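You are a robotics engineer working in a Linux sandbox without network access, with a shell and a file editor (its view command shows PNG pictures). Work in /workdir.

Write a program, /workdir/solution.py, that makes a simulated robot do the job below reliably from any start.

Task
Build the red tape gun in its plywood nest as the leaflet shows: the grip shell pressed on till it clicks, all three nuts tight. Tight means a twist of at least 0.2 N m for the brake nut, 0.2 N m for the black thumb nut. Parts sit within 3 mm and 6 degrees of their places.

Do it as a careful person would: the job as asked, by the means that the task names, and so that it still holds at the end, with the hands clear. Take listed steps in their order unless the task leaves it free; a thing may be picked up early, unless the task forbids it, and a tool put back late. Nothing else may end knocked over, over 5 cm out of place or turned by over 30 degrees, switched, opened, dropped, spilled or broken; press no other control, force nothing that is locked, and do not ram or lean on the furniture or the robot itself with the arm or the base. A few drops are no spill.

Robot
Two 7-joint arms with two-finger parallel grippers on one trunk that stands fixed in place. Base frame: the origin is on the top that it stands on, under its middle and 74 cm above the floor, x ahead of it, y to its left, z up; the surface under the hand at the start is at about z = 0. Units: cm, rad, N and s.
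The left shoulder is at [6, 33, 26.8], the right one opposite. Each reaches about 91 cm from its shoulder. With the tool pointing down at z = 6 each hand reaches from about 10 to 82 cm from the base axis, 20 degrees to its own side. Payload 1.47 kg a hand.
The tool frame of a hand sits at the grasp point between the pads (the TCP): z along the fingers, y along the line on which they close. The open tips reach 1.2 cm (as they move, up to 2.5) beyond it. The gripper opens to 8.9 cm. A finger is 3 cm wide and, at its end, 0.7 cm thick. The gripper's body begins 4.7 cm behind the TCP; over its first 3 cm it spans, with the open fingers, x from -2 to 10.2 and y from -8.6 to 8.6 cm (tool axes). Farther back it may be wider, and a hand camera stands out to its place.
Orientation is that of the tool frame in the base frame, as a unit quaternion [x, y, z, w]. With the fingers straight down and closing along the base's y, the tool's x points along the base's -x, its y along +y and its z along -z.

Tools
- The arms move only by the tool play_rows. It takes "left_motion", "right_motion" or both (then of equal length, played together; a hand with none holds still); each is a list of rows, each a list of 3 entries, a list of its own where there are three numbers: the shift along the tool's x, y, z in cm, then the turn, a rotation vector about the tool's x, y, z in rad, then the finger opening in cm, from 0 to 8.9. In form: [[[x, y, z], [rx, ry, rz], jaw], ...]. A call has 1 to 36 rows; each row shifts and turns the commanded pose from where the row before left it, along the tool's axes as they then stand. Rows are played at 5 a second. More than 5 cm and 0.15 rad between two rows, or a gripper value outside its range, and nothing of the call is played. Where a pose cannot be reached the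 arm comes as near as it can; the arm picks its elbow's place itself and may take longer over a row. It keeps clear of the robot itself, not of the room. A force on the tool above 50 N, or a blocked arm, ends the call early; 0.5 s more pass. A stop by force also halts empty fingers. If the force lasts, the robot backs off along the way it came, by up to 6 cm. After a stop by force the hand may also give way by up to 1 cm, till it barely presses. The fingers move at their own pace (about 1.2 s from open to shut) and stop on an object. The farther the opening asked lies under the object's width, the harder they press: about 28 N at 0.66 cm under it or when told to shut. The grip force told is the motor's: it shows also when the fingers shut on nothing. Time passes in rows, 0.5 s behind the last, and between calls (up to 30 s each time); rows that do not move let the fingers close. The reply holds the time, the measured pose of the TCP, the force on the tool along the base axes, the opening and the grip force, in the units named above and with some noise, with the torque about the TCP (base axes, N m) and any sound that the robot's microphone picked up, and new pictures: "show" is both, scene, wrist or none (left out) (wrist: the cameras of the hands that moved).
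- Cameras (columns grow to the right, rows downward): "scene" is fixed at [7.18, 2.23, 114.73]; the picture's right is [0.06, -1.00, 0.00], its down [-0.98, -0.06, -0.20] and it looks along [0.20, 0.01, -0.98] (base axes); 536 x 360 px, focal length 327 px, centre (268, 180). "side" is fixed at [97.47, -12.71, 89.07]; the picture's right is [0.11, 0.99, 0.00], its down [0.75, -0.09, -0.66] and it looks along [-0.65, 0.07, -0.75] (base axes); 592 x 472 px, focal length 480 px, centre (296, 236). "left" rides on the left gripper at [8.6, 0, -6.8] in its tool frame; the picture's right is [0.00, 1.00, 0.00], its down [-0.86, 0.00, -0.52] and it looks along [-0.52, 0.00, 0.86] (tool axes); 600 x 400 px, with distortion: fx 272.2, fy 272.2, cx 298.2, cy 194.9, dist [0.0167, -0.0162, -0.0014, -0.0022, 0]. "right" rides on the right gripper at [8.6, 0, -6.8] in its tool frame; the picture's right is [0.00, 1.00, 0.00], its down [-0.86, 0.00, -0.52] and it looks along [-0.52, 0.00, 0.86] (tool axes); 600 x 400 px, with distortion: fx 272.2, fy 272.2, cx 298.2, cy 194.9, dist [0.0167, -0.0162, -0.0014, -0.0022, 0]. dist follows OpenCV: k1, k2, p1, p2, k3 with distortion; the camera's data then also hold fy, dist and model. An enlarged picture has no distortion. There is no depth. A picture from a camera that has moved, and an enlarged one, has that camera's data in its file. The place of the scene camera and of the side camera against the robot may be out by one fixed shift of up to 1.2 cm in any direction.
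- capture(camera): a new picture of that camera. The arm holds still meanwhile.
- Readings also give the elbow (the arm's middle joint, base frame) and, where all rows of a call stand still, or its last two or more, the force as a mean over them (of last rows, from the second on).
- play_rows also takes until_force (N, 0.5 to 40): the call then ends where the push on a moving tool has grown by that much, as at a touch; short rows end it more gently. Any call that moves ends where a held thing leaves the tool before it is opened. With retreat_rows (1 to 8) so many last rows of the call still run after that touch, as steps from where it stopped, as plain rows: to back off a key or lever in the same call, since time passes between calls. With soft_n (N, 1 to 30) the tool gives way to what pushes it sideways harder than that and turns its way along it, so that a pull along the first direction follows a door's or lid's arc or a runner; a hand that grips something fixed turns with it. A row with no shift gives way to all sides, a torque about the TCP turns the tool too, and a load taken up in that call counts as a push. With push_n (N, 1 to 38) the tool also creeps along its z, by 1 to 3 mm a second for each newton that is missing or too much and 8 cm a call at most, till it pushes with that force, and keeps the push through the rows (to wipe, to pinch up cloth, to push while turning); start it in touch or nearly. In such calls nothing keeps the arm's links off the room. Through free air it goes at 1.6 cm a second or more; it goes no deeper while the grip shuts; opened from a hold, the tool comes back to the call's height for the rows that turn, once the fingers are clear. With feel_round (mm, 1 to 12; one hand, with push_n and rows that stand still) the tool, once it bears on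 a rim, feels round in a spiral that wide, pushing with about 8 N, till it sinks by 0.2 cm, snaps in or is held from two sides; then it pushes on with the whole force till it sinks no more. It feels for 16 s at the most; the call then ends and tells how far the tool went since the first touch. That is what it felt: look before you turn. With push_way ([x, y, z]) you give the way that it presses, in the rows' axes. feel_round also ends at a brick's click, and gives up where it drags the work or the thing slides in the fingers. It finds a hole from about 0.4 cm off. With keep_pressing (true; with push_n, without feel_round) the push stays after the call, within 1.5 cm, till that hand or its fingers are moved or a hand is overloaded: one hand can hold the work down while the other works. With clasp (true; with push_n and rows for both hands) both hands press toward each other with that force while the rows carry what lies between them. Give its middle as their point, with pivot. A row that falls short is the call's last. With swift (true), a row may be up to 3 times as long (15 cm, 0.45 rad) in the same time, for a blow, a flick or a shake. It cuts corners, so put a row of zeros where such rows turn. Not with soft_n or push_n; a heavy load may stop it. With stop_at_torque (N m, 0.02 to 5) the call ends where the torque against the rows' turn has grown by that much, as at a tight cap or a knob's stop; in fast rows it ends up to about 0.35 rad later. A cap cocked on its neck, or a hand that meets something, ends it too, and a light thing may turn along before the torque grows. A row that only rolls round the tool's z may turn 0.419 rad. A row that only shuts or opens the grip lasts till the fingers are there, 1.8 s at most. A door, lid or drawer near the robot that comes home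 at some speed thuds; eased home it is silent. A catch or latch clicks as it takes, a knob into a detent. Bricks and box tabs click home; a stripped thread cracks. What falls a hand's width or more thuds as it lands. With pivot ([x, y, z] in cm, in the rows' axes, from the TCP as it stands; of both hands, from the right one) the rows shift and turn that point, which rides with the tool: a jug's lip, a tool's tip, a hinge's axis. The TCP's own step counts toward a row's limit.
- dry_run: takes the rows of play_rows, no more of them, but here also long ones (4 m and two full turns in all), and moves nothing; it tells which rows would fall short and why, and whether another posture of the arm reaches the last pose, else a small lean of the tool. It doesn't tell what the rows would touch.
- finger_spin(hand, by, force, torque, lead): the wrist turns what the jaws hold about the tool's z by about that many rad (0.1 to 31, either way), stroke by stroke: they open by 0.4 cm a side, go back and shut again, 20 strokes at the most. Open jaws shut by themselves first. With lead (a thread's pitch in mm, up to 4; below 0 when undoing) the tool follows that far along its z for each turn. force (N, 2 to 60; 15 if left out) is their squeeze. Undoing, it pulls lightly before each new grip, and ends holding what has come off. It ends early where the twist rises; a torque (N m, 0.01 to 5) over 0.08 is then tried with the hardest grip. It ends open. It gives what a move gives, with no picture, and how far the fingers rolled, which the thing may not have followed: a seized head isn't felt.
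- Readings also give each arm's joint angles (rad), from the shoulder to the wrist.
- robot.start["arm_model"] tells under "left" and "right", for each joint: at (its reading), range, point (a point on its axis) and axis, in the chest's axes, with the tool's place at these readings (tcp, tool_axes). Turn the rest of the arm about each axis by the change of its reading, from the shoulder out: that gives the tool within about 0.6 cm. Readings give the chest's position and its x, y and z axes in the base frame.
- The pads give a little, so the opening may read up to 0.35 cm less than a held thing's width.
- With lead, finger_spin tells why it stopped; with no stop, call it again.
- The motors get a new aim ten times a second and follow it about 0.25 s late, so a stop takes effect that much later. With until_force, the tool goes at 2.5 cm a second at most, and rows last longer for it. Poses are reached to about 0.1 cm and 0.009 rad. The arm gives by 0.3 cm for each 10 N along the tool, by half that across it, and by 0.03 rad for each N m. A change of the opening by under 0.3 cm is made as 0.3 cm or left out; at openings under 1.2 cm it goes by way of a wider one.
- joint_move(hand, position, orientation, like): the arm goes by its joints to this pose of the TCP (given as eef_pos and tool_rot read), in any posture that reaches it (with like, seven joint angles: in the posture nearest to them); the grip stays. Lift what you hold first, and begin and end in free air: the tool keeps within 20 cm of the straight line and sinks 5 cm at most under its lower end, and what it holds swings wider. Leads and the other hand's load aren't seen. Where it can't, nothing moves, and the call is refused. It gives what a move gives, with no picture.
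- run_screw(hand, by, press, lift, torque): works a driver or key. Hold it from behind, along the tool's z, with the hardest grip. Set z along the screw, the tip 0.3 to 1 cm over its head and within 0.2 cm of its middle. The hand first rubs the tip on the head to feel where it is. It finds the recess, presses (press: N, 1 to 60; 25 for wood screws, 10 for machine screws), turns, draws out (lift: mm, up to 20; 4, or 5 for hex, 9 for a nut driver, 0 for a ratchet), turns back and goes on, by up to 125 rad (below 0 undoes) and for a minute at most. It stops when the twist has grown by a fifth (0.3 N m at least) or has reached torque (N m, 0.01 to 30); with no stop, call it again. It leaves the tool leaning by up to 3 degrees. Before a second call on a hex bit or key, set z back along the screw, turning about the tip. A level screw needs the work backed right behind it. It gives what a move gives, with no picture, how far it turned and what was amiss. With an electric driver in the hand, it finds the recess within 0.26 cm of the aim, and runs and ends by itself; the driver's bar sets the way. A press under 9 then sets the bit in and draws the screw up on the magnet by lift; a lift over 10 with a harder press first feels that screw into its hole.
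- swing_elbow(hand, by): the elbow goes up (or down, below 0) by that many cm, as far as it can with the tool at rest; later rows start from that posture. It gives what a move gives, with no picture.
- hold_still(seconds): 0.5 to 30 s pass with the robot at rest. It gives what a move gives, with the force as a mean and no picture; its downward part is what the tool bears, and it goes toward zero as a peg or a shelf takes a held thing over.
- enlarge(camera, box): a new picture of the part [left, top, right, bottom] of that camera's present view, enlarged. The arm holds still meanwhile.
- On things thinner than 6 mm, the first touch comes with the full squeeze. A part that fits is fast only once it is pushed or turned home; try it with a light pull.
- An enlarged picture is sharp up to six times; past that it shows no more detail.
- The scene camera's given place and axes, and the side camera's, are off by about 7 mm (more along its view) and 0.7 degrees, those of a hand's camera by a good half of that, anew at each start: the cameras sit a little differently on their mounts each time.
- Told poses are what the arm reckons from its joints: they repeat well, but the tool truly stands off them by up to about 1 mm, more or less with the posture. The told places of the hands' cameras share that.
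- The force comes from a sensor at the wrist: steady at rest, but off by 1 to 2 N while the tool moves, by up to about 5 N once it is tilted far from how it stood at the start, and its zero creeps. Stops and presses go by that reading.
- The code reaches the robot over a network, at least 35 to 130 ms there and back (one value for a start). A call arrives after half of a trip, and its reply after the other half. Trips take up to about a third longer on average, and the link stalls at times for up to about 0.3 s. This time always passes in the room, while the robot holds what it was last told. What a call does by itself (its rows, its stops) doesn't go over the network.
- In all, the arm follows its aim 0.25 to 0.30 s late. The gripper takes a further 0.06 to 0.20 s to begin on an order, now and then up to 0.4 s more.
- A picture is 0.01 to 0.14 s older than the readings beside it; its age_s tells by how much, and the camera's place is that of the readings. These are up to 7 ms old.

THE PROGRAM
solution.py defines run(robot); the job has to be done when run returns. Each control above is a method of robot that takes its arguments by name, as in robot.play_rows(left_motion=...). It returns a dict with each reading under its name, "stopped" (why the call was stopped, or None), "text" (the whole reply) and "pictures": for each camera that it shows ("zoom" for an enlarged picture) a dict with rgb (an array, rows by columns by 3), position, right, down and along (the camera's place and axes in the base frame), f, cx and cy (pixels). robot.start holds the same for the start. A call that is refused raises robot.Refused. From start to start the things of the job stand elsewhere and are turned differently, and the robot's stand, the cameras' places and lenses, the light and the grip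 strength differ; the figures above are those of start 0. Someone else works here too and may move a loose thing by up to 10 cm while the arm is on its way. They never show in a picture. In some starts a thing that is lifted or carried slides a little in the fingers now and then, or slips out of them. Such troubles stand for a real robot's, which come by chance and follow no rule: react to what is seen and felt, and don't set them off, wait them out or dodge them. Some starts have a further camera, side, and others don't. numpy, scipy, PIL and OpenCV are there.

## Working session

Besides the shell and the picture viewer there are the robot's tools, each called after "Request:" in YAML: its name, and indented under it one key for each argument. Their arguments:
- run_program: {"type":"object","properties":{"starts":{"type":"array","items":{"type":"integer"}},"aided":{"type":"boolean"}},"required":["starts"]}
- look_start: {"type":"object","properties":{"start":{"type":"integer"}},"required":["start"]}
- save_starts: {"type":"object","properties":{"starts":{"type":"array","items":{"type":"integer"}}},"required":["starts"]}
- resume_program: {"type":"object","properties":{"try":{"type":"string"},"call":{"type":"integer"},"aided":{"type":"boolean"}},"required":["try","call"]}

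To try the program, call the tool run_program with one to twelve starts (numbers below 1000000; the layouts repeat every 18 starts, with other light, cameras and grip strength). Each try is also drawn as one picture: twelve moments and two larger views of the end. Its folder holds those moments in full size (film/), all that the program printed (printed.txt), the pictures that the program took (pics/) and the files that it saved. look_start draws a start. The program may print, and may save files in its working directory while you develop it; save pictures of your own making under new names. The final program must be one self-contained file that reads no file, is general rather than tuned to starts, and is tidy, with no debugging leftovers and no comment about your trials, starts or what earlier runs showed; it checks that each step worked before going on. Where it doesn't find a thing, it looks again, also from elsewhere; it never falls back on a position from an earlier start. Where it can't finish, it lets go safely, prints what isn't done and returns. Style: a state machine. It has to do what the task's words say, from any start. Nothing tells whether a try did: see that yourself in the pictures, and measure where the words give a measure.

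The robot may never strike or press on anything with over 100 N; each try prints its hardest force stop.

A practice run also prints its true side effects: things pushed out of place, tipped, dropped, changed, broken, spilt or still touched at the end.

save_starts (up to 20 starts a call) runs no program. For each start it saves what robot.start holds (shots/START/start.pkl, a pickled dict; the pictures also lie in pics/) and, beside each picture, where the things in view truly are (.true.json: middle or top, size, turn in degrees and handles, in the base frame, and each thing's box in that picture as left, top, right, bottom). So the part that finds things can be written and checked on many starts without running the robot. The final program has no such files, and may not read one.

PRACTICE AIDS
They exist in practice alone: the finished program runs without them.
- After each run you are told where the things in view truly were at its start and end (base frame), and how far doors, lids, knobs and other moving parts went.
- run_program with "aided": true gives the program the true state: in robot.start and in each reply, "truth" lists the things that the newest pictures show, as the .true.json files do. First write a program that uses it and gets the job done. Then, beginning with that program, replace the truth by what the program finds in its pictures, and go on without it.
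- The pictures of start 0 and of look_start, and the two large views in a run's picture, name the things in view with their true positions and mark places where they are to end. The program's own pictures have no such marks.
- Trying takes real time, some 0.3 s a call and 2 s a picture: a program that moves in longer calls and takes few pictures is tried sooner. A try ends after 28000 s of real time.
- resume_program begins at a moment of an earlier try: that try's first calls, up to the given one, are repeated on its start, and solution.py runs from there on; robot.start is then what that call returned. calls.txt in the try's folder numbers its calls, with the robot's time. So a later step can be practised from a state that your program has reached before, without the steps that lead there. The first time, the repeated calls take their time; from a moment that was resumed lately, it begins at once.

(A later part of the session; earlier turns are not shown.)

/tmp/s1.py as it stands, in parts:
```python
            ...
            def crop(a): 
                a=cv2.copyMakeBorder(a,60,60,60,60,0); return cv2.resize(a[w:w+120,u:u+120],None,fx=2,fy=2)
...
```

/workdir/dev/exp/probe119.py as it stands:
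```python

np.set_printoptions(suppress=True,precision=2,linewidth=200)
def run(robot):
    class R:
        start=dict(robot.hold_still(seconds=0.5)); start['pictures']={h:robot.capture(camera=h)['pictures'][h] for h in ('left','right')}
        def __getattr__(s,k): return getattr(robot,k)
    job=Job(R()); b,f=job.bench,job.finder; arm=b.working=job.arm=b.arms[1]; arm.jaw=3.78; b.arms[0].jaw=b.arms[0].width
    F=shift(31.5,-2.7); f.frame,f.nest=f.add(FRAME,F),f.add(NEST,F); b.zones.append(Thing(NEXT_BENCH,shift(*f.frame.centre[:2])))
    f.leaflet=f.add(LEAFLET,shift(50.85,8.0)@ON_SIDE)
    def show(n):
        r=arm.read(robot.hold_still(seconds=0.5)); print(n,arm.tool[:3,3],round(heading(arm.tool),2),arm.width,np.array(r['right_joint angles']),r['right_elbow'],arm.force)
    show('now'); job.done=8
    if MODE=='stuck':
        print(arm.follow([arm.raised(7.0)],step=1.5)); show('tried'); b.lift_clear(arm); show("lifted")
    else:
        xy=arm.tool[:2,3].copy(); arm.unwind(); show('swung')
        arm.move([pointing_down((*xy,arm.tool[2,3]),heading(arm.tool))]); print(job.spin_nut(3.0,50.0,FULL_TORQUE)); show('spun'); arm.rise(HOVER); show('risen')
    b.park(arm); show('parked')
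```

Request:
resume_program:
  try: "042_start119"
  call: 487

```text
start 119: the program ran to its end; ended at 1201 s after 14 calls; force stops 0; side effects: none; picture: runs/045_start119/film.png
truly, at the start (base frame, cm): brake pad middle [28.7, 35.6, 2.0], turned -90.0 degrees; tape hub middle [20.9, -14.8, 2.0], turned -102.0 degrees; blue tape roll middle [27.6, -39.1, 2.4], turned -74.0 degrees; brass washer middle [28.7, 23.8, 2.0], turned -90.0 degrees; tape guide middle [48.0, 34.1, 3.5], turned -17.0 degrees; tape wiper middle [13.5, 7.8, 2.5], turned -50.0 degrees; rubber roller middle [22.5, 38.3, 2.5], turned -92.0 degrees; spacer sleeve middle [45.7, 44.1, 2.6], turned 108.0 degrees; spacer sleeve middle [33.1, 45.1, 2.6], turned 80.0 degrees; side plate middle [39.9, -23.1, 1.4], turned -122.0 degrees; brake nut middle [18.4, -3.5, 0.8], turned 4.0 degrees; black thumb nut middle [38.9, -38.3, 0.8], turned 15.0 degrees; black thumb nut middle [24.1, -29.0, 0.8], turned 0.0 degrees; grip shell middle [52.8, -39.6, 0.9], turned -25.0 degrees; tape gun frame middle [36.5, 4.1, 5.0], turned -90.0 degrees; tape gun leaflet middle [60.5, 8.0, 13.3], turned -90.0 degrees
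truly, at the end (base frame, cm): brake pad middle [28.7, 35.6, 2.0], turned -90.0 degrees; tape hub middle [20.9, -14.8, 2.0], turned -102.0 degrees; blue tape roll middle [27.6, -39.1, 2.4], turned -74.0 degrees; brass washer middle [28.7, 23.8, 2.0], turned -90.0 degrees; side plate middle [40.3, -1.4, 6.5], turned -91.0 degrees; brake nut middle [18.4, -3.5, 0.8], turned 4.0 degrees; black thumb nut middle [39.6, -6.3, 7.4], turned 34.0 degrees; black thumb nut middle [37.9, 3.5, 7.4], turned 4.0 degrees; grip shell middle [32.7, 9.9, 3.6], turned 89.0 degrees; brown bulb tray middle [34.0, -80.5, 4.0], turned -90.0 degrees; short divider middle [28.0, -55.5, 3.9], turned -90.0 degrees; short divider middle [32.0, -55.5, 3.9], turned -90.0 degrees; short divider middle [36.0, -55.5, 3.9], turned -90.0 degrees; blue candle bulb box middle [25.5, -99.5, 5.0], turned -94.0 degrees; divider rack middle [34.0, -55.5, 1.3], turned -90.0 degrees; long divider middle [40.0, -55.5, 3.9], turned -90.0 degrees
now [39.87 -6.29  9.82] 3.09 3.93 [-1.05 -1.07  1.53  2.26  1.15  1.28  3.06] [-2.09, -8.2, 41.09] [0.6 0.4 0.6]
right hand out of reach, approached as far as the arm can: row 2 (row 2: the arm would meet the robot's body; short by 0.7 cm and 0.0 rad)
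tried [39.91 -6.32 11.91] 3.09 3.93 [-1.04 -1.1   1.47  2.24  1.13  1.36  3.06] [-2.38, -8.0, 40.61] [0.5 0.3 0.2]
lifted [39.9  -6.28 11.94] -1.62 3.93 [-1.14 -0.16  1.79  2.33  0.23  0.79  2.12] [8.21, -25.6, 55.5] [0.3 0.5 0.5]
parked [ 21.8  -74.03  35.73] 0.4 3.93 [-1.12 -0.13 -0.08  1.81 -0.01  1.46 -1.6 ] [6.28, -34.6, 56.51] [0.1 0.1 0.2]
```

```bash
cd /workdir; (cat dev/final_047.py; echo "MODE='prevent'"; cat dev/exp/probe119.py) > solution.py
```

```text
(no output)
```

Request:
resume_program:
  try: "042_start119"
  call: 487

```text
start 119: the program ran to its end; ended at 1240 s after 16 calls; force stops 0; side effects: none; picture: runs/046_start119/film.png
truly, at the start (base frame, cm): brake pad middle [28.7, 35.6, 2.0], turned -90.0 degrees; tape hub middle [20.9, -14.8, 2.0], turned -102.0 degrees; blue tape roll middle [27.6, -39.1, 2.4], turned -74.0 degrees; brass washer middle [28.7, 23.8, 2.0], turned -90.0 degrees; tape guide middle [48.0, 34.1, 3.5], turned -17.0 degrees; tape wiper middle [13.5, 7.8, 2.5], turned -50.0 degrees; rubber roller middle [22.5, 38.3, 2.5], turned -92.0 degrees; spacer sleeve middle [45.7, 44.1, 2.6], turned 108.0 degrees; spacer sleeve middle [33.1, 45.1, 2.6], turned 80.0 degrees; side plate middle [39.9, -23.1, 1.4], turned -122.0 degrees; brake nut middle [18.4, -3.5, 0.8], turned 4.0 degrees; black thumb nut middle [38.9, -38.3, 0.8], turned 15.0 degrees; black thumb nut middle [24.1, -29.0, 0.8], turned 0.0 degrees; grip shell middle [52.8, -39.6, 0.9], turned -25.0 degrees; tape gun frame middle [36.5, 4.1, 5.0], turned -90.0 degrees; tape gun leaflet middle [60.5, 8.0, 13.3], turned -90.0 degrees
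truly, at the end (base frame, cm): brake pad middle [28.7, 35.6, 2.0], turned -90.0 degrees; tape hub middle [20.9, -14.8, 2.0], turned -102.0 degrees; blue tape roll middle [27.6, -39.1, 2.4], turned -74.0 degrees; brass washer middle [28.7, 23.8, 2.0], turned -90.0 degrees; side plate middle [40.3, -1.3, 6.5], turned -90.0 degrees; brake nut middle [18.4, -3.5, 0.8], turned 4.0 degrees; black thumb nut middle [39.7, -6.3, 7.4], turned 26.0 degrees; black thumb nut middle [37.9, 3.6, 7.4], turned 5.0 degrees; grip shell middle [32.7, 9.9, 3.6], turned 90.0 degrees; brown bulb tray middle [34.0, -80.5, 4.0], turned -90.0 degrees; short divider middle [28.0, -55.5, 3.9], turned -90.0 degrees; short divider middle [32.0, -55.5, 3.9], turned -90.0 degrees; short divider middle [36.0, -55.5, 3.9], turned -90.0 degrees; blue candle bulb box middle [25.5, -99.5, 5.0], turned -94.0 degrees; divider rack middle [34.0, -55.5, 1.3], turned -90.0 degrees; long divider middle [40.0, -55.5, 3.9], turned -90.0 degrees
now [39.87 -6.29  9.82] 3.09 3.93 [-1.05 -1.07  1.53  2.26  1.15  1.28  3.06] [-2.09, -8.2, 41.09] [0.6 0.4 0.6]
swung [39.9  -6.32  9.84] -1.63 3.93 [-1.6  -0.12  2.27  2.36  0.14  0.72  2.19] [10.19, -26.19, 55.5] [0.5 0.3 0.2]
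True
spun [39.87 -6.29  9.83] -0.4 3.87 [-1.3  -0.2   1.97  2.35  0.27  0.73  0.87] [8.61, -24.09, 55.11] [0.1 0.5 0. ]
risen [39.86 -6.28 16.82] -0.4 3.87 [-1.18  0.17  1.88  2.27 -0.21  0.93  1.24] [11.92, -34.3, 55.9] [0.4 0.4 0.3]
parked [ 22.13 -74.06  35.99] 0.4 3.87 [-2.94  0.39  2.    1.78 -0.35  1.53 -1.3 ] [-2.11, -39.51, 54.7] [ 0.2 -0.1  0.2]
```

```bash
cd /workdir; cp dev/final_047.py solution.py; md5sum solution.py
```

```text
2bcb4022ffb5b652ee9df1de09437f8a  solution.py
```

```bash
cd /workdir; cmp solution.py dev/final_047.py && md5sum solution.py; diff dev/final_042.py solution.py
```

```text
2bcb4022ffb5b652ee9df1de09437f8a  solution.py
1131a1132,1138
>     def unwind(self):
>         """Turn the hand back from the stop of its last joint, where the elbow gives way toward the camera pole."""
>         excess = self.wrist_joint - np.clip(self.wrist_joint, -1.5, 1.5)
>         if excess:
>             self.follow([self.aim @ turn(z=self.side * excess)], until_force=8.0)
>         self.raise_elbow()
> 
1276c1283
<         """Take a hand up and out from the shoulders; gently and on a slant, if the robot's body bars the way up."""
---
>         """Take a hand up and out from the shoulders; where the robot's body bars that, on a slant, or unwind it."""
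1279c1286,1287
<             arm.follow([shift(*(5.0 * (UP + unit(self.from_foot(arm))))) @ arm.tool], step=1.0, until_force=8.0)
---
>             if arm.follow([shift(*(5.0 * (UP + unit(self.from_foot(arm))))) @ arm.tool], step=1.0, until_force=8.0):
>                 arm.unwind()
2297c2305,2307
<         return "rose to the torque" in (self.arm.read(reply)["stopped"] or "")
---
>         self.arm.read(reply)
>         self.arm.unwind()
>         return "rose to the torque" in (reply["stopped"] or "")
2318a2329
>         self.arm.unwind()
```

Request:
run_program:
  starts: [137,121,122,123]
  aided: false

```text
start 137: the program ran to its end; ended at 1556 s after 725 calls; force stops 0; side effects: none; picture: runs/047_start137/film.png
truly, at the start (base frame, cm): brake pad middle [28.7, 35.6, 2.0], turned -90.0 degrees; tape hub middle [20.9, -14.8, 2.0], turned -102.0 degrees; blue tape roll middle [27.6, -39.1, 2.4], turned -74.0 degrees; brass washer middle [28.7, 23.8, 2.0], turned -90.0 degrees; tape guide middle [48.0, 34.1, 3.5], turned -17.0 degrees; tape wiper middle [13.5, 7.8, 2.5], turned -50.0 degrees; rubber roller middle [22.5, 38.3, 2.5], turned -92.0 degrees; spacer sleeve middle [45.7, 44.1, 2.6], turned 108.0 degrees; spacer sleeve middle [33.1, 45.1, 2.6], turned 80.0 degrees; side plate middle [39.9, -23.1, 1.4], turned -122.0 degrees; brake nut middle [18.4, -3.5, 0.8], turned 4.0 degrees; black thumb nut middle [38.9, -38.3, 0.8], turned 15.0 degrees; black thumb nut middle [24.1, -29.0, 0.8], turned 0.0 degrees; grip shell middle [52.8, -39.6, 0.9], turned -25.0 degrees; tape gun leaflet middle [60.5, 8.0, 13.3], turned -90.0 degrees; tape gun frame middle [36.5, 4.1, 5.0], turned -90.0 degrees
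truly, at the end (base frame, cm): brake pad middle [31.6, -2.8, 1.4], turned -149.0 degrees; tape hub middle [31.6, -2.8, 3.6], turned -88.0 degrees; blue tape roll middle [31.6, -2.8, 4.2], turned -59.0 degrees; brake spring middle [31.6, -2.8, 6.2], turned 104.0 degrees; brass washer middle [31.5, -2.8, 7.0], turned -105.0 degrees; tape guide middle [41.3, 0.7, 3.7], turned -89.0 degrees; tape wiper middle [43.2, -6.7, 3.9], turned -90.0 degrees; rubber roller middle [40.8, -1.5, 3.7], turned -103.0 degrees; spacer sleeve middle [39.7, -6.4, 3.8], turned -27.0 degrees; spacer sleeve middle [37.9, 3.5, 3.8], turned 38.0 degrees; side plate middle [40.5, -1.4, 6.5], turned -89.0 degrees; brake nut middle [31.5, -2.8, 7.9], turned -36.0 degrees; black thumb nut middle [39.8, -6.3, 7.4], turned 53.0 degrees; black thumb nut middle [37.9, 3.5, 7.5], turned -24.0 degrees; grip shell middle [32.6, 9.7, 3.6], turned 91.0 degrees; brown bulb tray middle [34.0, -80.5, 4.0], turned -90.0 degrees
The tape gun is built.

start 121: the program ran to its end; ended at 2189 s after 935 calls; force stops 0; side effects: none; picture: runs/047_start121/film.png
truly, at the start (base frame, cm): brake pad middle [26.7, 27.1, 2.0], turned -88.0 degrees; tape hub middle [14.0, -10.5, 2.0], turned 22.0 degrees; blue tape roll middle [11.7, -48.0, 2.4], turned 169.0 degrees; brake spring middle [23.2, -8.0, 0.6], turned 108.0 degrees; brass washer middle [27.0, 15.3, 2.0], turned -88.0 degrees; tape guide middle [55.2, 25.3, 2.5], turned 52.0 degrees; tape wiper middle [17.7, 9.0, 2.5], turned 27.0 degrees; rubber roller middle [45.9, 37.0, 2.5], turned 0.0 degrees; spacer sleeve middle [39.1, 42.0, 2.6], turned 83.0 degrees; spacer sleeve middle [32.6, 9.1, 1.5], turned -168.0 degrees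; side plate middle [46.3, -30.7, 1.4], turned -105.0 degrees; brake nut middle [63.0, -42.7, 0.8], turned 163.0 degrees; black thumb nut middle [56.3, -30.9, 0.8], turned 123.0 degrees; black thumb nut middle [34.3, -26.4, 0.8], turned 69.0 degrees; grip shell middle [37.8, -43.0, 0.9], turned -88.0 degrees; peg board middle [35.1, 21.3, 1.2], turned -88.0 degrees
truly, at the end (base frame, cm): brake pad middle [31.4, -12.7, 1.4], turned -120.0 degrees; tape hub middle [31.4, -12.7, 3.6], turned 35.0 degrees; blue tape roll middle [31.5, -12.6, 4.2], turned -162.0 degrees; brake spring middle [31.4, -12.7, 6.2], turned 61.0 degrees; brass washer middle [31.4, -12.6, 7.0], turned -104.0 degrees; tape guide middle [41.2, -9.3, 3.7], turned -91.0 degrees; tape wiper middle [43.1, -16.8, 3.9], turned -90.0 degrees; rubber roller middle [40.6, -11.6, 3.7], turned -64.0 degrees; spacer sleeve middle [37.9, -6.5, 3.8], turned 53.0 degrees; spacer sleeve middle [39.6, -16.4, 3.8], turned 126.0 degrees; side plate middle [40.3, -11.4, 6.5], turned -90.0 degrees; brake nut middle [31.4, -12.7, 7.9], turned -162.0 degrees; black thumb nut middle [37.9, -6.5, 7.5], turned 139.0 degrees; black thumb nut middle [39.6, -16.3, 7.4], turned 64.0 degrees; grip shell middle [32.8, -0.2, 3.6], turned 89.0 degrees; short divider middle [28.0, -65.5, 3.9], turned -90.0 degrees
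Trouble in engage: the grip shell did not go on
Trouble in engage: the grip shell did not go on
Trouble in set_down: the left arm was stopped on its way: stopped in row 7 (left hand): the held thing left the tool; the commanded pose is now the measured one
Trouble in grasp: the left arm was stopped on its way: stopped in row 6 (left hand): the held thing left the tool; the commanded pose is now the measured one
The tape gun is built.

start 122: the program ran to its end; ended at 1641 s after 770 calls; force stops 0; side effects: none; picture: runs/047_start122/film.png
truly, at the start (base frame, cm): brake pad middle [27.5, 58.0, 2.0], turned -90.0 degrees; tape hub middle [20.6, 22.2, 2.0], turned -39.0 degrees; blue tape roll middle [16.7, -2.5, 2.4], turned 32.0 degrees; brake spring middle [17.5, 32.9, 0.6], turned 28.0 degrees; brass washer middle [27.5, 46.2, 2.0], turned -90.0 degrees; tape guide middle [13.5, 57.2, 2.5], turned -107.0 degrees; tape wiper middle [47.7, 67.9, 2.5], turned 26.0 degrees; rubber roller middle [14.3, 41.6, 2.5], turned -66.0 degrees; spacer sleeve middle [34.9, 38.8, 2.6], turned -128.0 degrees; spacer sleeve middle [23.1, 65.1, 2.6], turned 0.0 degrees; side plate middle [42.1, -0.2, 1.4], turned -97.0 degrees; brake nut middle [48.3, 15.4, 0.8], turned -6.0 degrees; black thumb nut middle [13.4, -15.0, 0.8], turned -61.0 degrees; black thumb nut middle [44.1, -12.6, 0.8], turned -122.0 degrees; grip shell middle [34.8, -19.1, 0.9], turned 36.0 degrees; plate rest middle [42.4, -0.3, 0.6], turned -97.0 degrees
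truly, at the end (base frame, cm): brake pad middle [31.5, 17.4, 1.4], turned -165.0 degrees; tape hub middle [31.4, 17.3, 3.6], turned -40.0 degrees; blue tape roll middle [31.4, 17.3, 4.2], turned 61.0 degrees; brake spring middle [31.4, 17.4, 6.2], turned 148.0 degrees; brass washer middle [31.4, 17.4, 7.0], turned -161.0 degrees; tape guide middle [41.2, 20.6, 3.7], turned -90.0 degrees; tape wiper middle [43.1, 13.3, 3.9], turned -90.0 degrees; rubber roller middle [40.7, 18.5, 3.7], turned -140.0 degrees; spacer sleeve middle [39.6, 13.7, 3.8], turned -113.0 degrees; spacer sleeve middle [37.8, 23.5, 3.8], turned -90.0 degrees; side plate middle [40.3, 18.6, 6.5], turned -90.0 degrees; brake nut middle [31.4, 17.4, 7.9], turned 94.0 degrees; black thumb nut middle [39.6, 13.7, 7.4], turned -39.0 degrees; black thumb nut middle [37.9, 23.5, 7.5], turned -117.0 degrees; grip shell middle [32.8, 29.9, 3.6], turned 89.0 degrees; blue candle bulb box middle [25.5, -79.5, 5.0], turned -94.0 degrees
Trouble in engage: the grip shell did not go on
Trouble in align: the grip shell does not show as it should in the hand
The tape gun is built.

start 123: the program ran to its end; ended at 1699 s after 776 calls; force stops 0; side effects: none; picture: runs/047_start123/film.png
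truly, at the start (base frame, cm): brake pad middle [27.5, 15.4, 2.0], turned -93.0 degrees; tape hub middle [35.0, -41.2, 2.0], turned -105.0 degrees; blue tape roll middle [11.2, -47.4, 2.4], turned 95.0 degrees; brake spring middle [14.0, -8.1, 0.6], turned 163.0 degrees; brass washer middle [26.8, 3.6, 2.0], turned -93.0 degrees; tape guide middle [21.2, -15.6, 2.5], turned -119.0 degrees; tape wiper middle [10.4, 7.8, 2.5], turned -95.0 degrees; rubber roller middle [30.6, 9.0, 3.5], turned 176.0 degrees; spacer sleeve middle [39.1, 16.6, 3.6], turned -118.0 degrees; spacer sleeve middle [21.6, -10.5, 2.6], turned -98.0 degrees; side plate middle [46.4, -44.5, 1.4], turned -87.0 degrees; brake nut middle [34.9, -59.7, 0.8], turned -77.0 degrees; black thumb nut middle [43.3, -54.7, 0.8], turned 18.0 degrees; black thumb nut middle [25.0, -33.4, 0.8], turned -126.0 degrees; grip shell middle [60.7, -52.2, 0.9], turned 38.0 degrees; plate rest middle [46.7, -44.6, 0.6], turned -87.0 degrees
truly, at the end (base frame, cm): brake pad middle [31.4, -22.7, 1.4], turned -174.0 degrees; tape hub middle [31.4, -22.7, 3.6], turned -77.0 degrees; blue tape roll middle [31.5, -22.7, 4.2], turned -162.0 degrees; brake spring middle [31.4, -22.7, 6.2], turned 102.0 degrees; brass washer middle [31.5, -22.6, 7.0], turned -142.0 degrees; tape guide middle [41.1, -19.4, 3.7], turned -91.0 degrees; tape wiper middle [43.1, -26.8, 3.9], turned -90.0 degrees; rubber roller middle [40.7, -21.6, 3.7], turned 133.0 degrees; spacer sleeve middle [39.6, -26.4, 3.8], turned -165.0 degrees; spacer sleeve middle [37.9, -16.5, 3.8], turned 143.0 degrees; side plate middle [40.3, -21.4, 6.5], turned -90.0 degrees; brake nut middle [31.4, -22.7, 7.9], turned -131.0 degrees; black thumb nut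 middle [39.6, -26.4, 7.4], turned 37.0 degrees; black thumb nut middle [37.9, -16.5, 7.5], turned -115.0 degrees; grip shell middle [32.8, -10.2, 3.6], turned 89.0 degrees; short divider middle [28.0, -75.5, 3.9], turned -90.0 degrees
The tape gun is built.
```

```bash
cd /workdir; md5sum solution.py dev/final_047.py; ls runs | tail -8; python - <<'E'
from PIL import Image
ims=[]
for n in (137,121,122,123):
    im=Image.open(f'runs/047_start{n}/film.png'); print(im.size)
    ims.append(im.crop((0,600,640,1000)))
W=Image.new('RGB',(1280,800))
for i,im in enumerate(ims): W.paste(im,((i%2)*640,(i//2)*400))
W.save('/tmp/ends.png')
E
```

```text
2bcb4022ffb5b652ee9df1de09437f8a  solution.py
2bcb4022ffb5b652ee9df1de09437f8a  dev/final_047.py
043_start119
044_start119
045_start119
046_start119
047_start121
047_start122
047_start123
047_start137
(1280, 1000)
(1280, 1000)
(1280, 1000)
(1280, 1000)
```

View /tmp/ends.png

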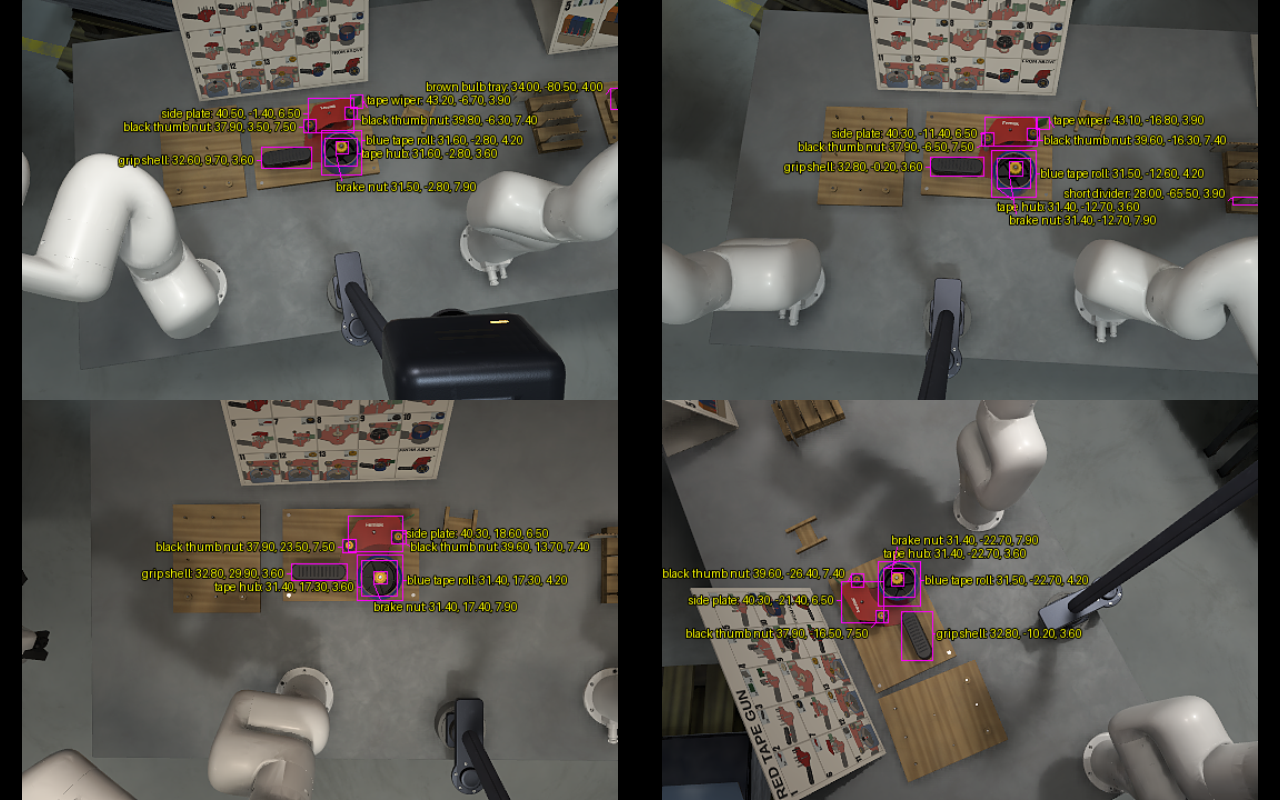

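Request:
run_program:
  starts: [124,125,126,127]

```text
start 124: the program ran to its end; ended at 2183 s after 954 calls; force stops 0; side effects: none; picture: runs/048_start124/film.png
truly, at the start (base frame, cm): brake pad middle [23.6, 39.6, 2.0], turned -93.0 degrees; tape hub middle [15.1, 3.3, 2.0], turned -113.0 degrees; blue tape roll middle [3.1, -14.7, 2.4], turned -147.0 degrees; brake spring middle [13.7, 24.7, 0.6], turned 77.0 degrees; brass washer middle [23.0, 27.8, 2.0], turned -93.0 degrees; tape guide middle [27.5, 32.7, 3.5], turned -178.0 degrees; tape wiper middle [45.3, 31.9, 0.9], turned 63.0 degrees; rubber roller middle [52.7, 35.9, 2.5], turned -124.0 degrees; spacer sleeve middle [43.0, 15.8, 2.6], turned -81.0 degrees; spacer sleeve middle [17.3, 17.4, 2.6], turned -154.0 degrees; side plate middle [33.9, -24.4, 1.4], turned -59.0 degrees; brake nut middle [42.8, -7.1, 0.8], turned 50.0 degrees; black thumb nut middle [20.1, -42.5, 0.8], turned 29.0 degrees; black thumb nut middle [25.6, -13.4, 0.8], turned 117.0 degrees; grip shell middle [18.0, -30.6, 0.9], turned -172.0 degrees; tape gun leaflet middle [56.4, 8.0, 13.3], turned -90.0 degrees
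truly, at the end (base frame, cm): brake pad middle [26.4, -2.7, 1.4], turned -125.0 degrees; tape hub middle [26.4, -2.6, 3.6], turned -100.0 degrees; blue tape roll middle [26.3, -2.7, 4.2], turned -73.0 degrees; brake spring middle [26.4, -2.7, 6.2], turned 149.0 degrees; brass washer middle [26.5, -2.7, 7.0], turned -176.0 degrees; tape guide middle [36.2, 0.6, 3.7], turned -90.0 degrees; tape wiper middle [38.1, -6.8, 3.9], turned -89.0 degrees; rubber roller middle [35.7, -1.6, 3.7], turned -168.0 degrees; spacer sleeve middle [34.6, -6.4, 3.8], turned -168.0 degrees; spacer sleeve middle [33.0, 3.4, 3.8], turned -111.0 degrees; side plate middle [35.4, -1.5, 6.5], turned -91.0 degrees; brake nut middle [26.4, -2.7, 7.9], turned -85.0 degrees; black thumb nut middle [32.9, 3.5, 7.5], turned 3.0 degrees; black thumb nut middle [34.6, -6.4, 7.4], turned 110.0 degrees; grip shell middle [27.8, 9.8, 3.6], turned 89.0 degrees; brown bulb tray middle [29.0, -80.5, 4.0], turned -90.0 degrees
The tape gun is built.

start 125: the program ran to its end; ended at 1914 s after 892 calls; force stops 0; side effects: none; picture: runs/048_start125/film.png
truly, at the start (base frame, cm): brake pad middle [27.5, 38.0, 2.0], turned -90.0 degrees; tape hub middle [31.9, -29.2, 2.0], turned -12.0 degrees; blue tape roll middle [16.7, 7.0, 2.4], turned 111.0 degrees; brake spring middle [20.8, 32.7, 0.6], turned 168.0 degrees; brass washer middle [27.5, 26.2, 2.0], turned -90.0 degrees; tape guide middle [26.6, 44.9, 2.5], turned -40.0 degrees; tape wiper middle [48.2, 18.1, 2.5], turned -99.0 degrees; rubber roller middle [48.6, 47.3, 2.5], turned -89.0 degrees; spacer sleeve middle [21.3, 43.8, 2.6], turned 26.0 degrees; spacer sleeve middle [39.6, 29.3, 3.6], turned 74.0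 degrees; side plate middle [48.5, -22.9, 1.4], turned -126.0 degrees; brake nut middle [31.2, -21.0, 0.8], turned -90.0 degrees; black thumb nut middle [19.3, -25.5, 0.8], turned -42.0 degrees; black thumb nut middle [52.6, -35.0, 0.8], turned 159.0 degrees; grip shell middle [33.7, -40.8, 0.9], turned -156.0 degrees; tape gun frame middle [36.5, 4.1, 5.0], turned -90.0 degrees
truly, at the end (base frame, cm): brake pad middle [31.5, -2.7, 1.4], turned -165.0 degrees; tape hub middle [31.4, -2.6, 3.6], turned 19.0 degrees; blue tape roll middle [31.4, -2.6, 4.2], turned 81.0 degrees; brake spring middle [31.5, -2.7, 6.2], turned -133.0 degrees; brass washer middle [31.5, -2.6, 7.0], turned -121.0 degrees; tape guide middle [41.2, 0.8, 3.7], turned -89.0 degrees; tape wiper middle [43.1, -6.6, 3.9], turned -90.0 degrees; rubber roller middle [40.7, -1.4, 3.7], turned -147.0 degrees; spacer sleeve middle [39.7, -6.2, 3.8], turned -132.0 degrees; spacer sleeve middle [37.9, 3.6, 3.8], turned 45.0 degrees; side plate middle [40.4, -1.3, 6.5], turned -90.0 degrees; brake nut middle [31.5, -2.6, 7.9], turned -97.0 degrees; black thumb nut middle [37.9, 3.6, 7.5], turned -71.0 degrees; black thumb nut middle [39.7, -6.2, 7.4], turned -175.0 degrees; grip shell middle [32.6, 9.9, 3.6], turned -90.0 degrees; brown bulb tray middle [34.0, -80.5, 4.0], turned -90.0 degrees
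Trouble in grasp: the right arm was stopped on its way: stopped in row 5 (right hand): the held thing left the tool; the commanded pose is now the measured one
The tape gun is built.

start 126: the program ran to its end; ended at 1567 s after 711 calls; force stops 0; side effects: none; picture: runs/048_start126/film.png
truly, at the start (base frame, cm): brake pad middle [27.5, 23.0, 2.0], turned -90.0 degrees; tape hub middle [18.5, -22.3, 2.0], turned 118.0 degrees; blue tape roll middle [25.2, -52.4, 2.4], turned -86.0 degrees; brass washer middle [27.5, 11.2, 2.0], turned -90.0 degrees; tape guide middle [22.2, -7.6, 2.5], turned 26.0 degrees; tape wiper middle [63.6, 25.7, 2.5], turned 176.0 degrees; rubber roller middle [47.8, -19.3, 2.5], turned -171.0 degrees; spacer sleeve middle [39.5, 29.0, 2.6], turned 145.0 degrees; spacer sleeve middle [22.2, -1.5, 2.6], turned -153.0 degrees; side plate middle [42.0, -35.4, 1.4], turned -105.0 degrees; brake nut middle [51.0, -50.6, 0.8], turned -79.0 degrees; black thumb nut middle [37.2, -55.4, 0.8], turned -158.0 degrees; black thumb nut middle [15.7, -45.7, 0.8], turned -65.0 degrees; grip shell middle [27.6, -35.7, 0.9], turned -155.0 degrees; peg board middle [35.8, 17.0, 1.2], turned -90.0 degrees; tape gun frame middle [36.5, -10.9, 5.0], turned -90.0 degrees
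truly, at the end (base frame, cm): brake pad middle [31.5, -17.7, 1.4], turned -135.0 degrees; tape hub middle [31.4, -17.6, 3.6], turned 50.0 degrees; blue tape roll middle [31.5, -17.6, 4.2], turned 3.0 degrees; brake spring middle [31.4, -17.6, 6.2], turned 101.0 degrees; brass washer middle [31.4, -17.7, 7.0], turned -109.0 degrees; tape guide middle [41.1, -14.2, 3.7], turned -90.0 degrees; tape wiper middle [43.1, -21.7, 3.9], turned -90.0 degrees; rubber roller middle [40.7, -16.5, 3.7], turned 159.0 degrees; spacer sleeve middle [37.8, -11.4, 3.8], turned 130.0 degrees; spacer sleeve middle [39.7, -21.3, 3.8], turned 162.0 degrees; side plate middle [40.4, -16.3, 6.5], turned -90.0 degrees; brake nut middle [31.5, -17.7, 7.9], turned -53.0 degrees; black thumb nut middle [39.7, -21.3, 7.4], turned 156.0 degrees; black thumb nut middle [37.8, -11.5, 7.5], turned -42.0 degrees; grip shell middle [32.6, -5.2, 3.6], turned -90.0 degrees; short divider middle [28.0, -70.5, 3.9], turned -90.0 degrees
The tape gun is built.

start 127: the program ran to its end; ended at 1687 s after 708 calls; force stops 0; side effects: none; picture: runs/048_start127/film.png
truly, at the start (base frame, cm): brake pad middle [16.6, 18.2, 2.0], turned -91.0 degrees; tape hub middle [27.0, -44.6, 2.0], turned 173.0 degrees; blue tape roll middle [11.6, -50.3, 2.4], turned -98.0 degrees; brake spring middle [43.3, 1.4, 0.6], turned -105.0 degrees; brass washer middle [16.4, 6.4, 2.0], turned -91.0 degrees; tape guide middle [30.7, 15.3, 3.5], turned 130.0 degrees; tape wiper middle [47.5, 12.1, 2.5], turned -175.0 degrees; rubber roller middle [24.8, 2.8, 3.5], turned -81.0 degrees; spacer sleeve middle [39.9, 24.6, 2.6], turned 43.0 degrees; spacer sleeve middle [41.9, 19.3, 2.6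], turned 94.0 degrees; side plate middle [44.2, -43.8, 1.4], turned -96.0 degrees; brake nut middle [22.9, -26.6, 0.8], turned -147.0 degrees; black thumb nut middle [21.9, -34.6, 0.8], turned -35.0 degrees; black thumb nut middle [47.8, -21.5, 0.8], turned -60.0 degrees; grip shell middle [33.1, -58.0, 0.9], turned -81.0 degrees; tape gun frame middle [36.4, -15.9, 5.0], turned -90.0 degrees
truly, at the end (base frame, cm): brake pad middle [31.5, -22.7, 1.4], turned -165.0 degrees; tape hub middle [31.4, -22.6, 3.6], turned -141.0 degrees; blue tape roll middle [31.4, -22.6, 4.2], turned -81.0 degrees; brake spring middle [31.6, -22.6, 6.2], turned -136.0 degrees; brass washer middle [31.6, -22.7, 7.0], turned -151.0 degrees; tape guide middle [41.2, -19.3, 3.7], turned -89.0 degrees; tape wiper middle [43.2, -26.6, 3.9], turned -90.0 degrees; rubber roller middle [40.7, -21.4, 3.7], turned -67.0 degrees; spacer sleeve middle [37.9, -16.4, 3.8], turned 25.0 degrees; spacer sleeve middle [39.7, -26.3, 3.8], turned -27.0 degrees; side plate middle [40.4, -21.3, 6.5], turned -90.0 degrees; brake nut middle [31.5, -22.7, 7.9], turned 128.0 degrees; black thumb nut middle [39.7, -26.2, 7.4], turned -25.0 degrees; black thumb nut middle [37.9, -16.4, 7.5], turned 139.0 degrees; grip shell middle [32.6, -10.2, 3.6], turned 90.0 degrees; short divider middle [28.0, -75.5, 3.9], turned -90.0 degrees
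The tape gun is built.
```

```bash
cd /workdir; md5sum solution.py dev/final_047.py; python - <<'E'
from PIL import Image
ims=[]
for n in (124,125,126,127):
    im=Image.open(f'runs/048_start{n}/film.png')
    ims.append(im.crop((0,600,640,1000)))
W=Image.new('RGB',(1280,800))
for i,im in enumerate(ims): W.paste(im,((i%2)*640,(i//2)*400))
W.save('/tmp/ends.png')
E
for n in 124 125 126 127; do echo == $n; cat runs/048_start$n/printed.txt | tail -5; done
```

```text
2bcb4022ffb5b652ee9df1de09437f8a  solution.py
2bcb4022ffb5b652ee9df1de09437f8a  dev/final_047.py
== 124
The tape gun is built.
== 125
Trouble in grasp: the right arm was stopped on its way: stopped in row 5 (right hand): the held thing left the tool; the commanded pose is now the measured one
The tape gun is built.
== 126
The tape gun is built.
== 127
The tape gun is built.
```

View /tmp/ends.png

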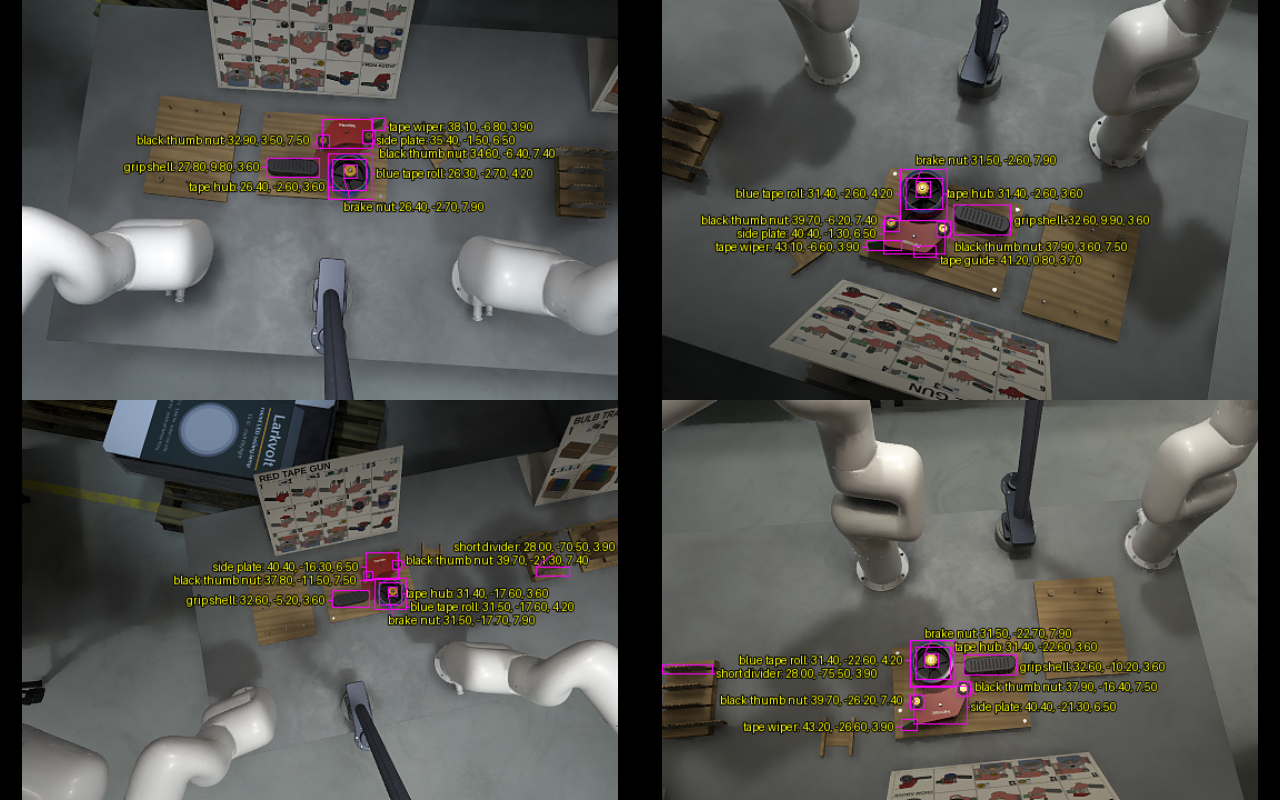

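Request:
run_program:
  starts: [128,150]

```text
start 128: the program ran to its end; ended at 1617 s after 756 calls; force stops 0; side effects: none; picture: runs/049_start128/film.png
truly, at the start (base frame, cm): brake pad middle [28.7, 36.9, 2.0], turned -91.0 degrees; tape hub middle [24.0, -20.4, 2.0], turned -94.0 degrees; blue tape roll middle [22.6, -35.1, 2.4], turned -84.0 degrees; brake spring middle [37.2, 30.1, 1.6], turned 155.0 degrees; brass washer middle [28.4, 25.1, 2.0], turned -91.0 degrees; tape guide middle [48.9, 45.0, 2.5], turned -17.0 degrees; tape wiper middle [36.4, 21.4, 3.5], turned 169.0 degrees; rubber roller middle [21.3, 17.5, 2.5], turned -70.0 degrees; spacer sleeve middle [31.6, 26.6, 3.6], turned 12.0 degrees; spacer sleeve middle [16.1, 21.8, 2.6], turned -119.0 degrees; side plate middle [40.6, -22.9, 1.4], turned -67.0 degrees; brake nut middle [58.7, -20.0, 0.8], turned -5.0 degrees; black thumb nut middle [58.9, -25.3, 0.8], turned 21.0 degrees; black thumb nut middle [23.8, -11.8, 0.8], turned -27.0 degrees; grip shell middle [38.2, -40.8, 0.9], turned 10.0 degrees; tape gun frame middle [36.5, 4.1, 5.0], turned -90.0 degrees
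truly, at the end (base frame, cm): brake pad middle [31.4, -2.6, 1.4], turned 151.0 degrees; tape hub middle [31.4, -2.7, 3.6], turned -80.0 degrees; blue tape roll middle [31.5, -2.8, 4.2], turned 66.0 degrees; brake spring middle [31.4, -2.7, 6.2], turned 117.0 degrees; brass washer middle [31.4, -2.6, 7.0], turned -143.0 degrees; tape guide middle [41.1, 0.8, 3.7], turned -90.0 degrees; tape wiper middle [43.2, -6.6, 3.9], turned -89.0 degrees; rubber roller middle [40.6, -1.4, 3.7], turned -53.0 degrees; spacer sleeve middle [39.6, -6.2, 3.8], turned 57.0 degrees; side plate middle [40.3, -1.3, 6.5], turned -90.0 degrees; brake nut middle [31.5, -2.6, 7.9], turned 9.0 degrees; black thumb nut middle [37.9, 3.6, 7.5], turned 34.0 degrees; black thumb nut middle [39.7, -6.2, 7.4], turned -11.0 degrees; grip shell middle [32.7, 9.9, 3.6], turned 90.0 degrees; brown bulb tray middle [34.0, -80.5, 4.0], turned -90.0 degrees; short divider middle [28.0, -55.5, 3.9], turned -90.0 degrees
The tape gun is built.

start 150: the program ran to its end; ended at 1742 s after 776 calls; force stops 0; side effects: none; picture: runs/049_start150/film.png
truly, at the start (base frame, cm): brake pad middle [28.4, 18.0, 2.0], turned -97.0 degrees; tape hub middle [22.8, -36.1, 2.0], turned 101.0 degrees; blue tape roll middle [21.7, -61.7, 2.4], turned -30.0 degrees; brake spring middle [45.4, 16.3, 1.6], turned 0.0 degrees; brass washer middle [27.0, 6.2, 2.0], turned -97.0 degrees; tape guide middle [14.3, 27.7, 2.5], turned -4.0 degrees; tape wiper middle [45.1, 8.4, 3.5], turned 52.0 degrees; rubber roller middle [56.7, 23.0, 2.5], turned -6.0 degrees; spacer sleeve middle [12.6, 16.6, 2.6], turned 10.0 degrees; spacer sleeve middle [42.1, -1.9, 1.8], turned -137.0 degrees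; side plate middle [44.4, -44.5, 1.4], turned -96.0 degrees; brake nut middle [49.8, -58.3, 0.8], turned 50.0 degrees; black thumb nut middle [21.5, -18.4, 0.8], turned 39.0 degrees; black thumb nut middle [42.1, -55.2, 0.8], turned 31.0 degrees; grip shell middle [60.3, -46.0, 0.9], turned 77.0 degrees; peg board middle [35.9, 11.0, 1.2], turned -97.0 degrees
truly, at the end (base frame, cm): brake pad middle [31.4, -22.6, 1.4], turned -141.0 degrees; tape hub middle [31.4, -22.6, 3.6], turned 99.0 degrees; blue tape roll middle [31.4, -22.6, 4.2], turned 59.0 degrees; brake spring middle [31.5, -22.6, 6.2], turned -16.0 degrees; brass washer middle [31.5, -22.6, 7.0], turned -143.0 degrees; tape wiper middle [43.1, -26.6, 3.9], turned -90.0 degrees; rubber roller middle [40.7, -21.4, 3.7], turned -50.0 degrees; spacer sleeve middle [39.6, -26.3, 3.8], turned -112.0 degrees; side plate middle [40.4, -21.3, 6.5], turned -90.0 degrees; brake nut middle [31.5, -22.7, 7.9], turned 67.0 degrees; black thumb nut middle [39.7, -26.2, 7.4], turned 19.0 degrees; black thumb nut middle [37.8, -16.4, 7.5], turned 64.0 degrees; grip shell middle [32.6, -10.1, 3.6], turned -90.0 degrees; short divider middle [28.0, -75.5, 3.9], turned -90.0 degrees; short divider middle [32.0, -75.5, 3.9], turned -90.0 degrees; short divider middle [36.0, -75.5, 3.9], turned -90.0 degrees
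The tape gun is built.
```

```bash
cd /workdir; md5sum solution.py; for n in 128 150; do echo == $n; ls runs/049_start$n; ls runs/049_start$n/film; ls runs/049_start$n/pics | grep -c png; ls runs/049_start$n/pics | grep png | tail -12; done
```

```text
2bcb4022ffb5b652ee9df1de09437f8a  solution.py
== 128
calls.txt
film
film.png
pics
printed.txt
solution.py
00_0s.png
01_50s.png
02_99s.png
03_152s.png
04_240s.png
05_348s.png
06_430s.png
07_593s.png
08_888s.png
09_1188s.png
10_1388s.png
11_1617s.png
197
751_zoom.png
756_zoom.png
758_zoom.png
766_zoom.png
767_zoom.png
770_zoom.png
771_zoom.png
775_zoom.png
781_zoom.png
784_zoom.png
803_zoom.png
806_zoom.png
== 150
calls.txt
film
film.png
pics
printed.txt
solution.py
00_0s.png
01_45s.png
02_90s.png
03_160s.png
04_241s.png
05_357s.png
06_503s.png
07_700s.png
08_985s.png
09_1290s.png
10_1510s.png
11_1742s.png
205
778_zoom.png
782_zoom.png
784_zoom.png
791_zoom.png
792_zoom.png
795_zoom.png
796_zoom.png
799_zoom.png
805_zoom.png
808_zoom.png
827_zoom.png
830_zoom.png
```

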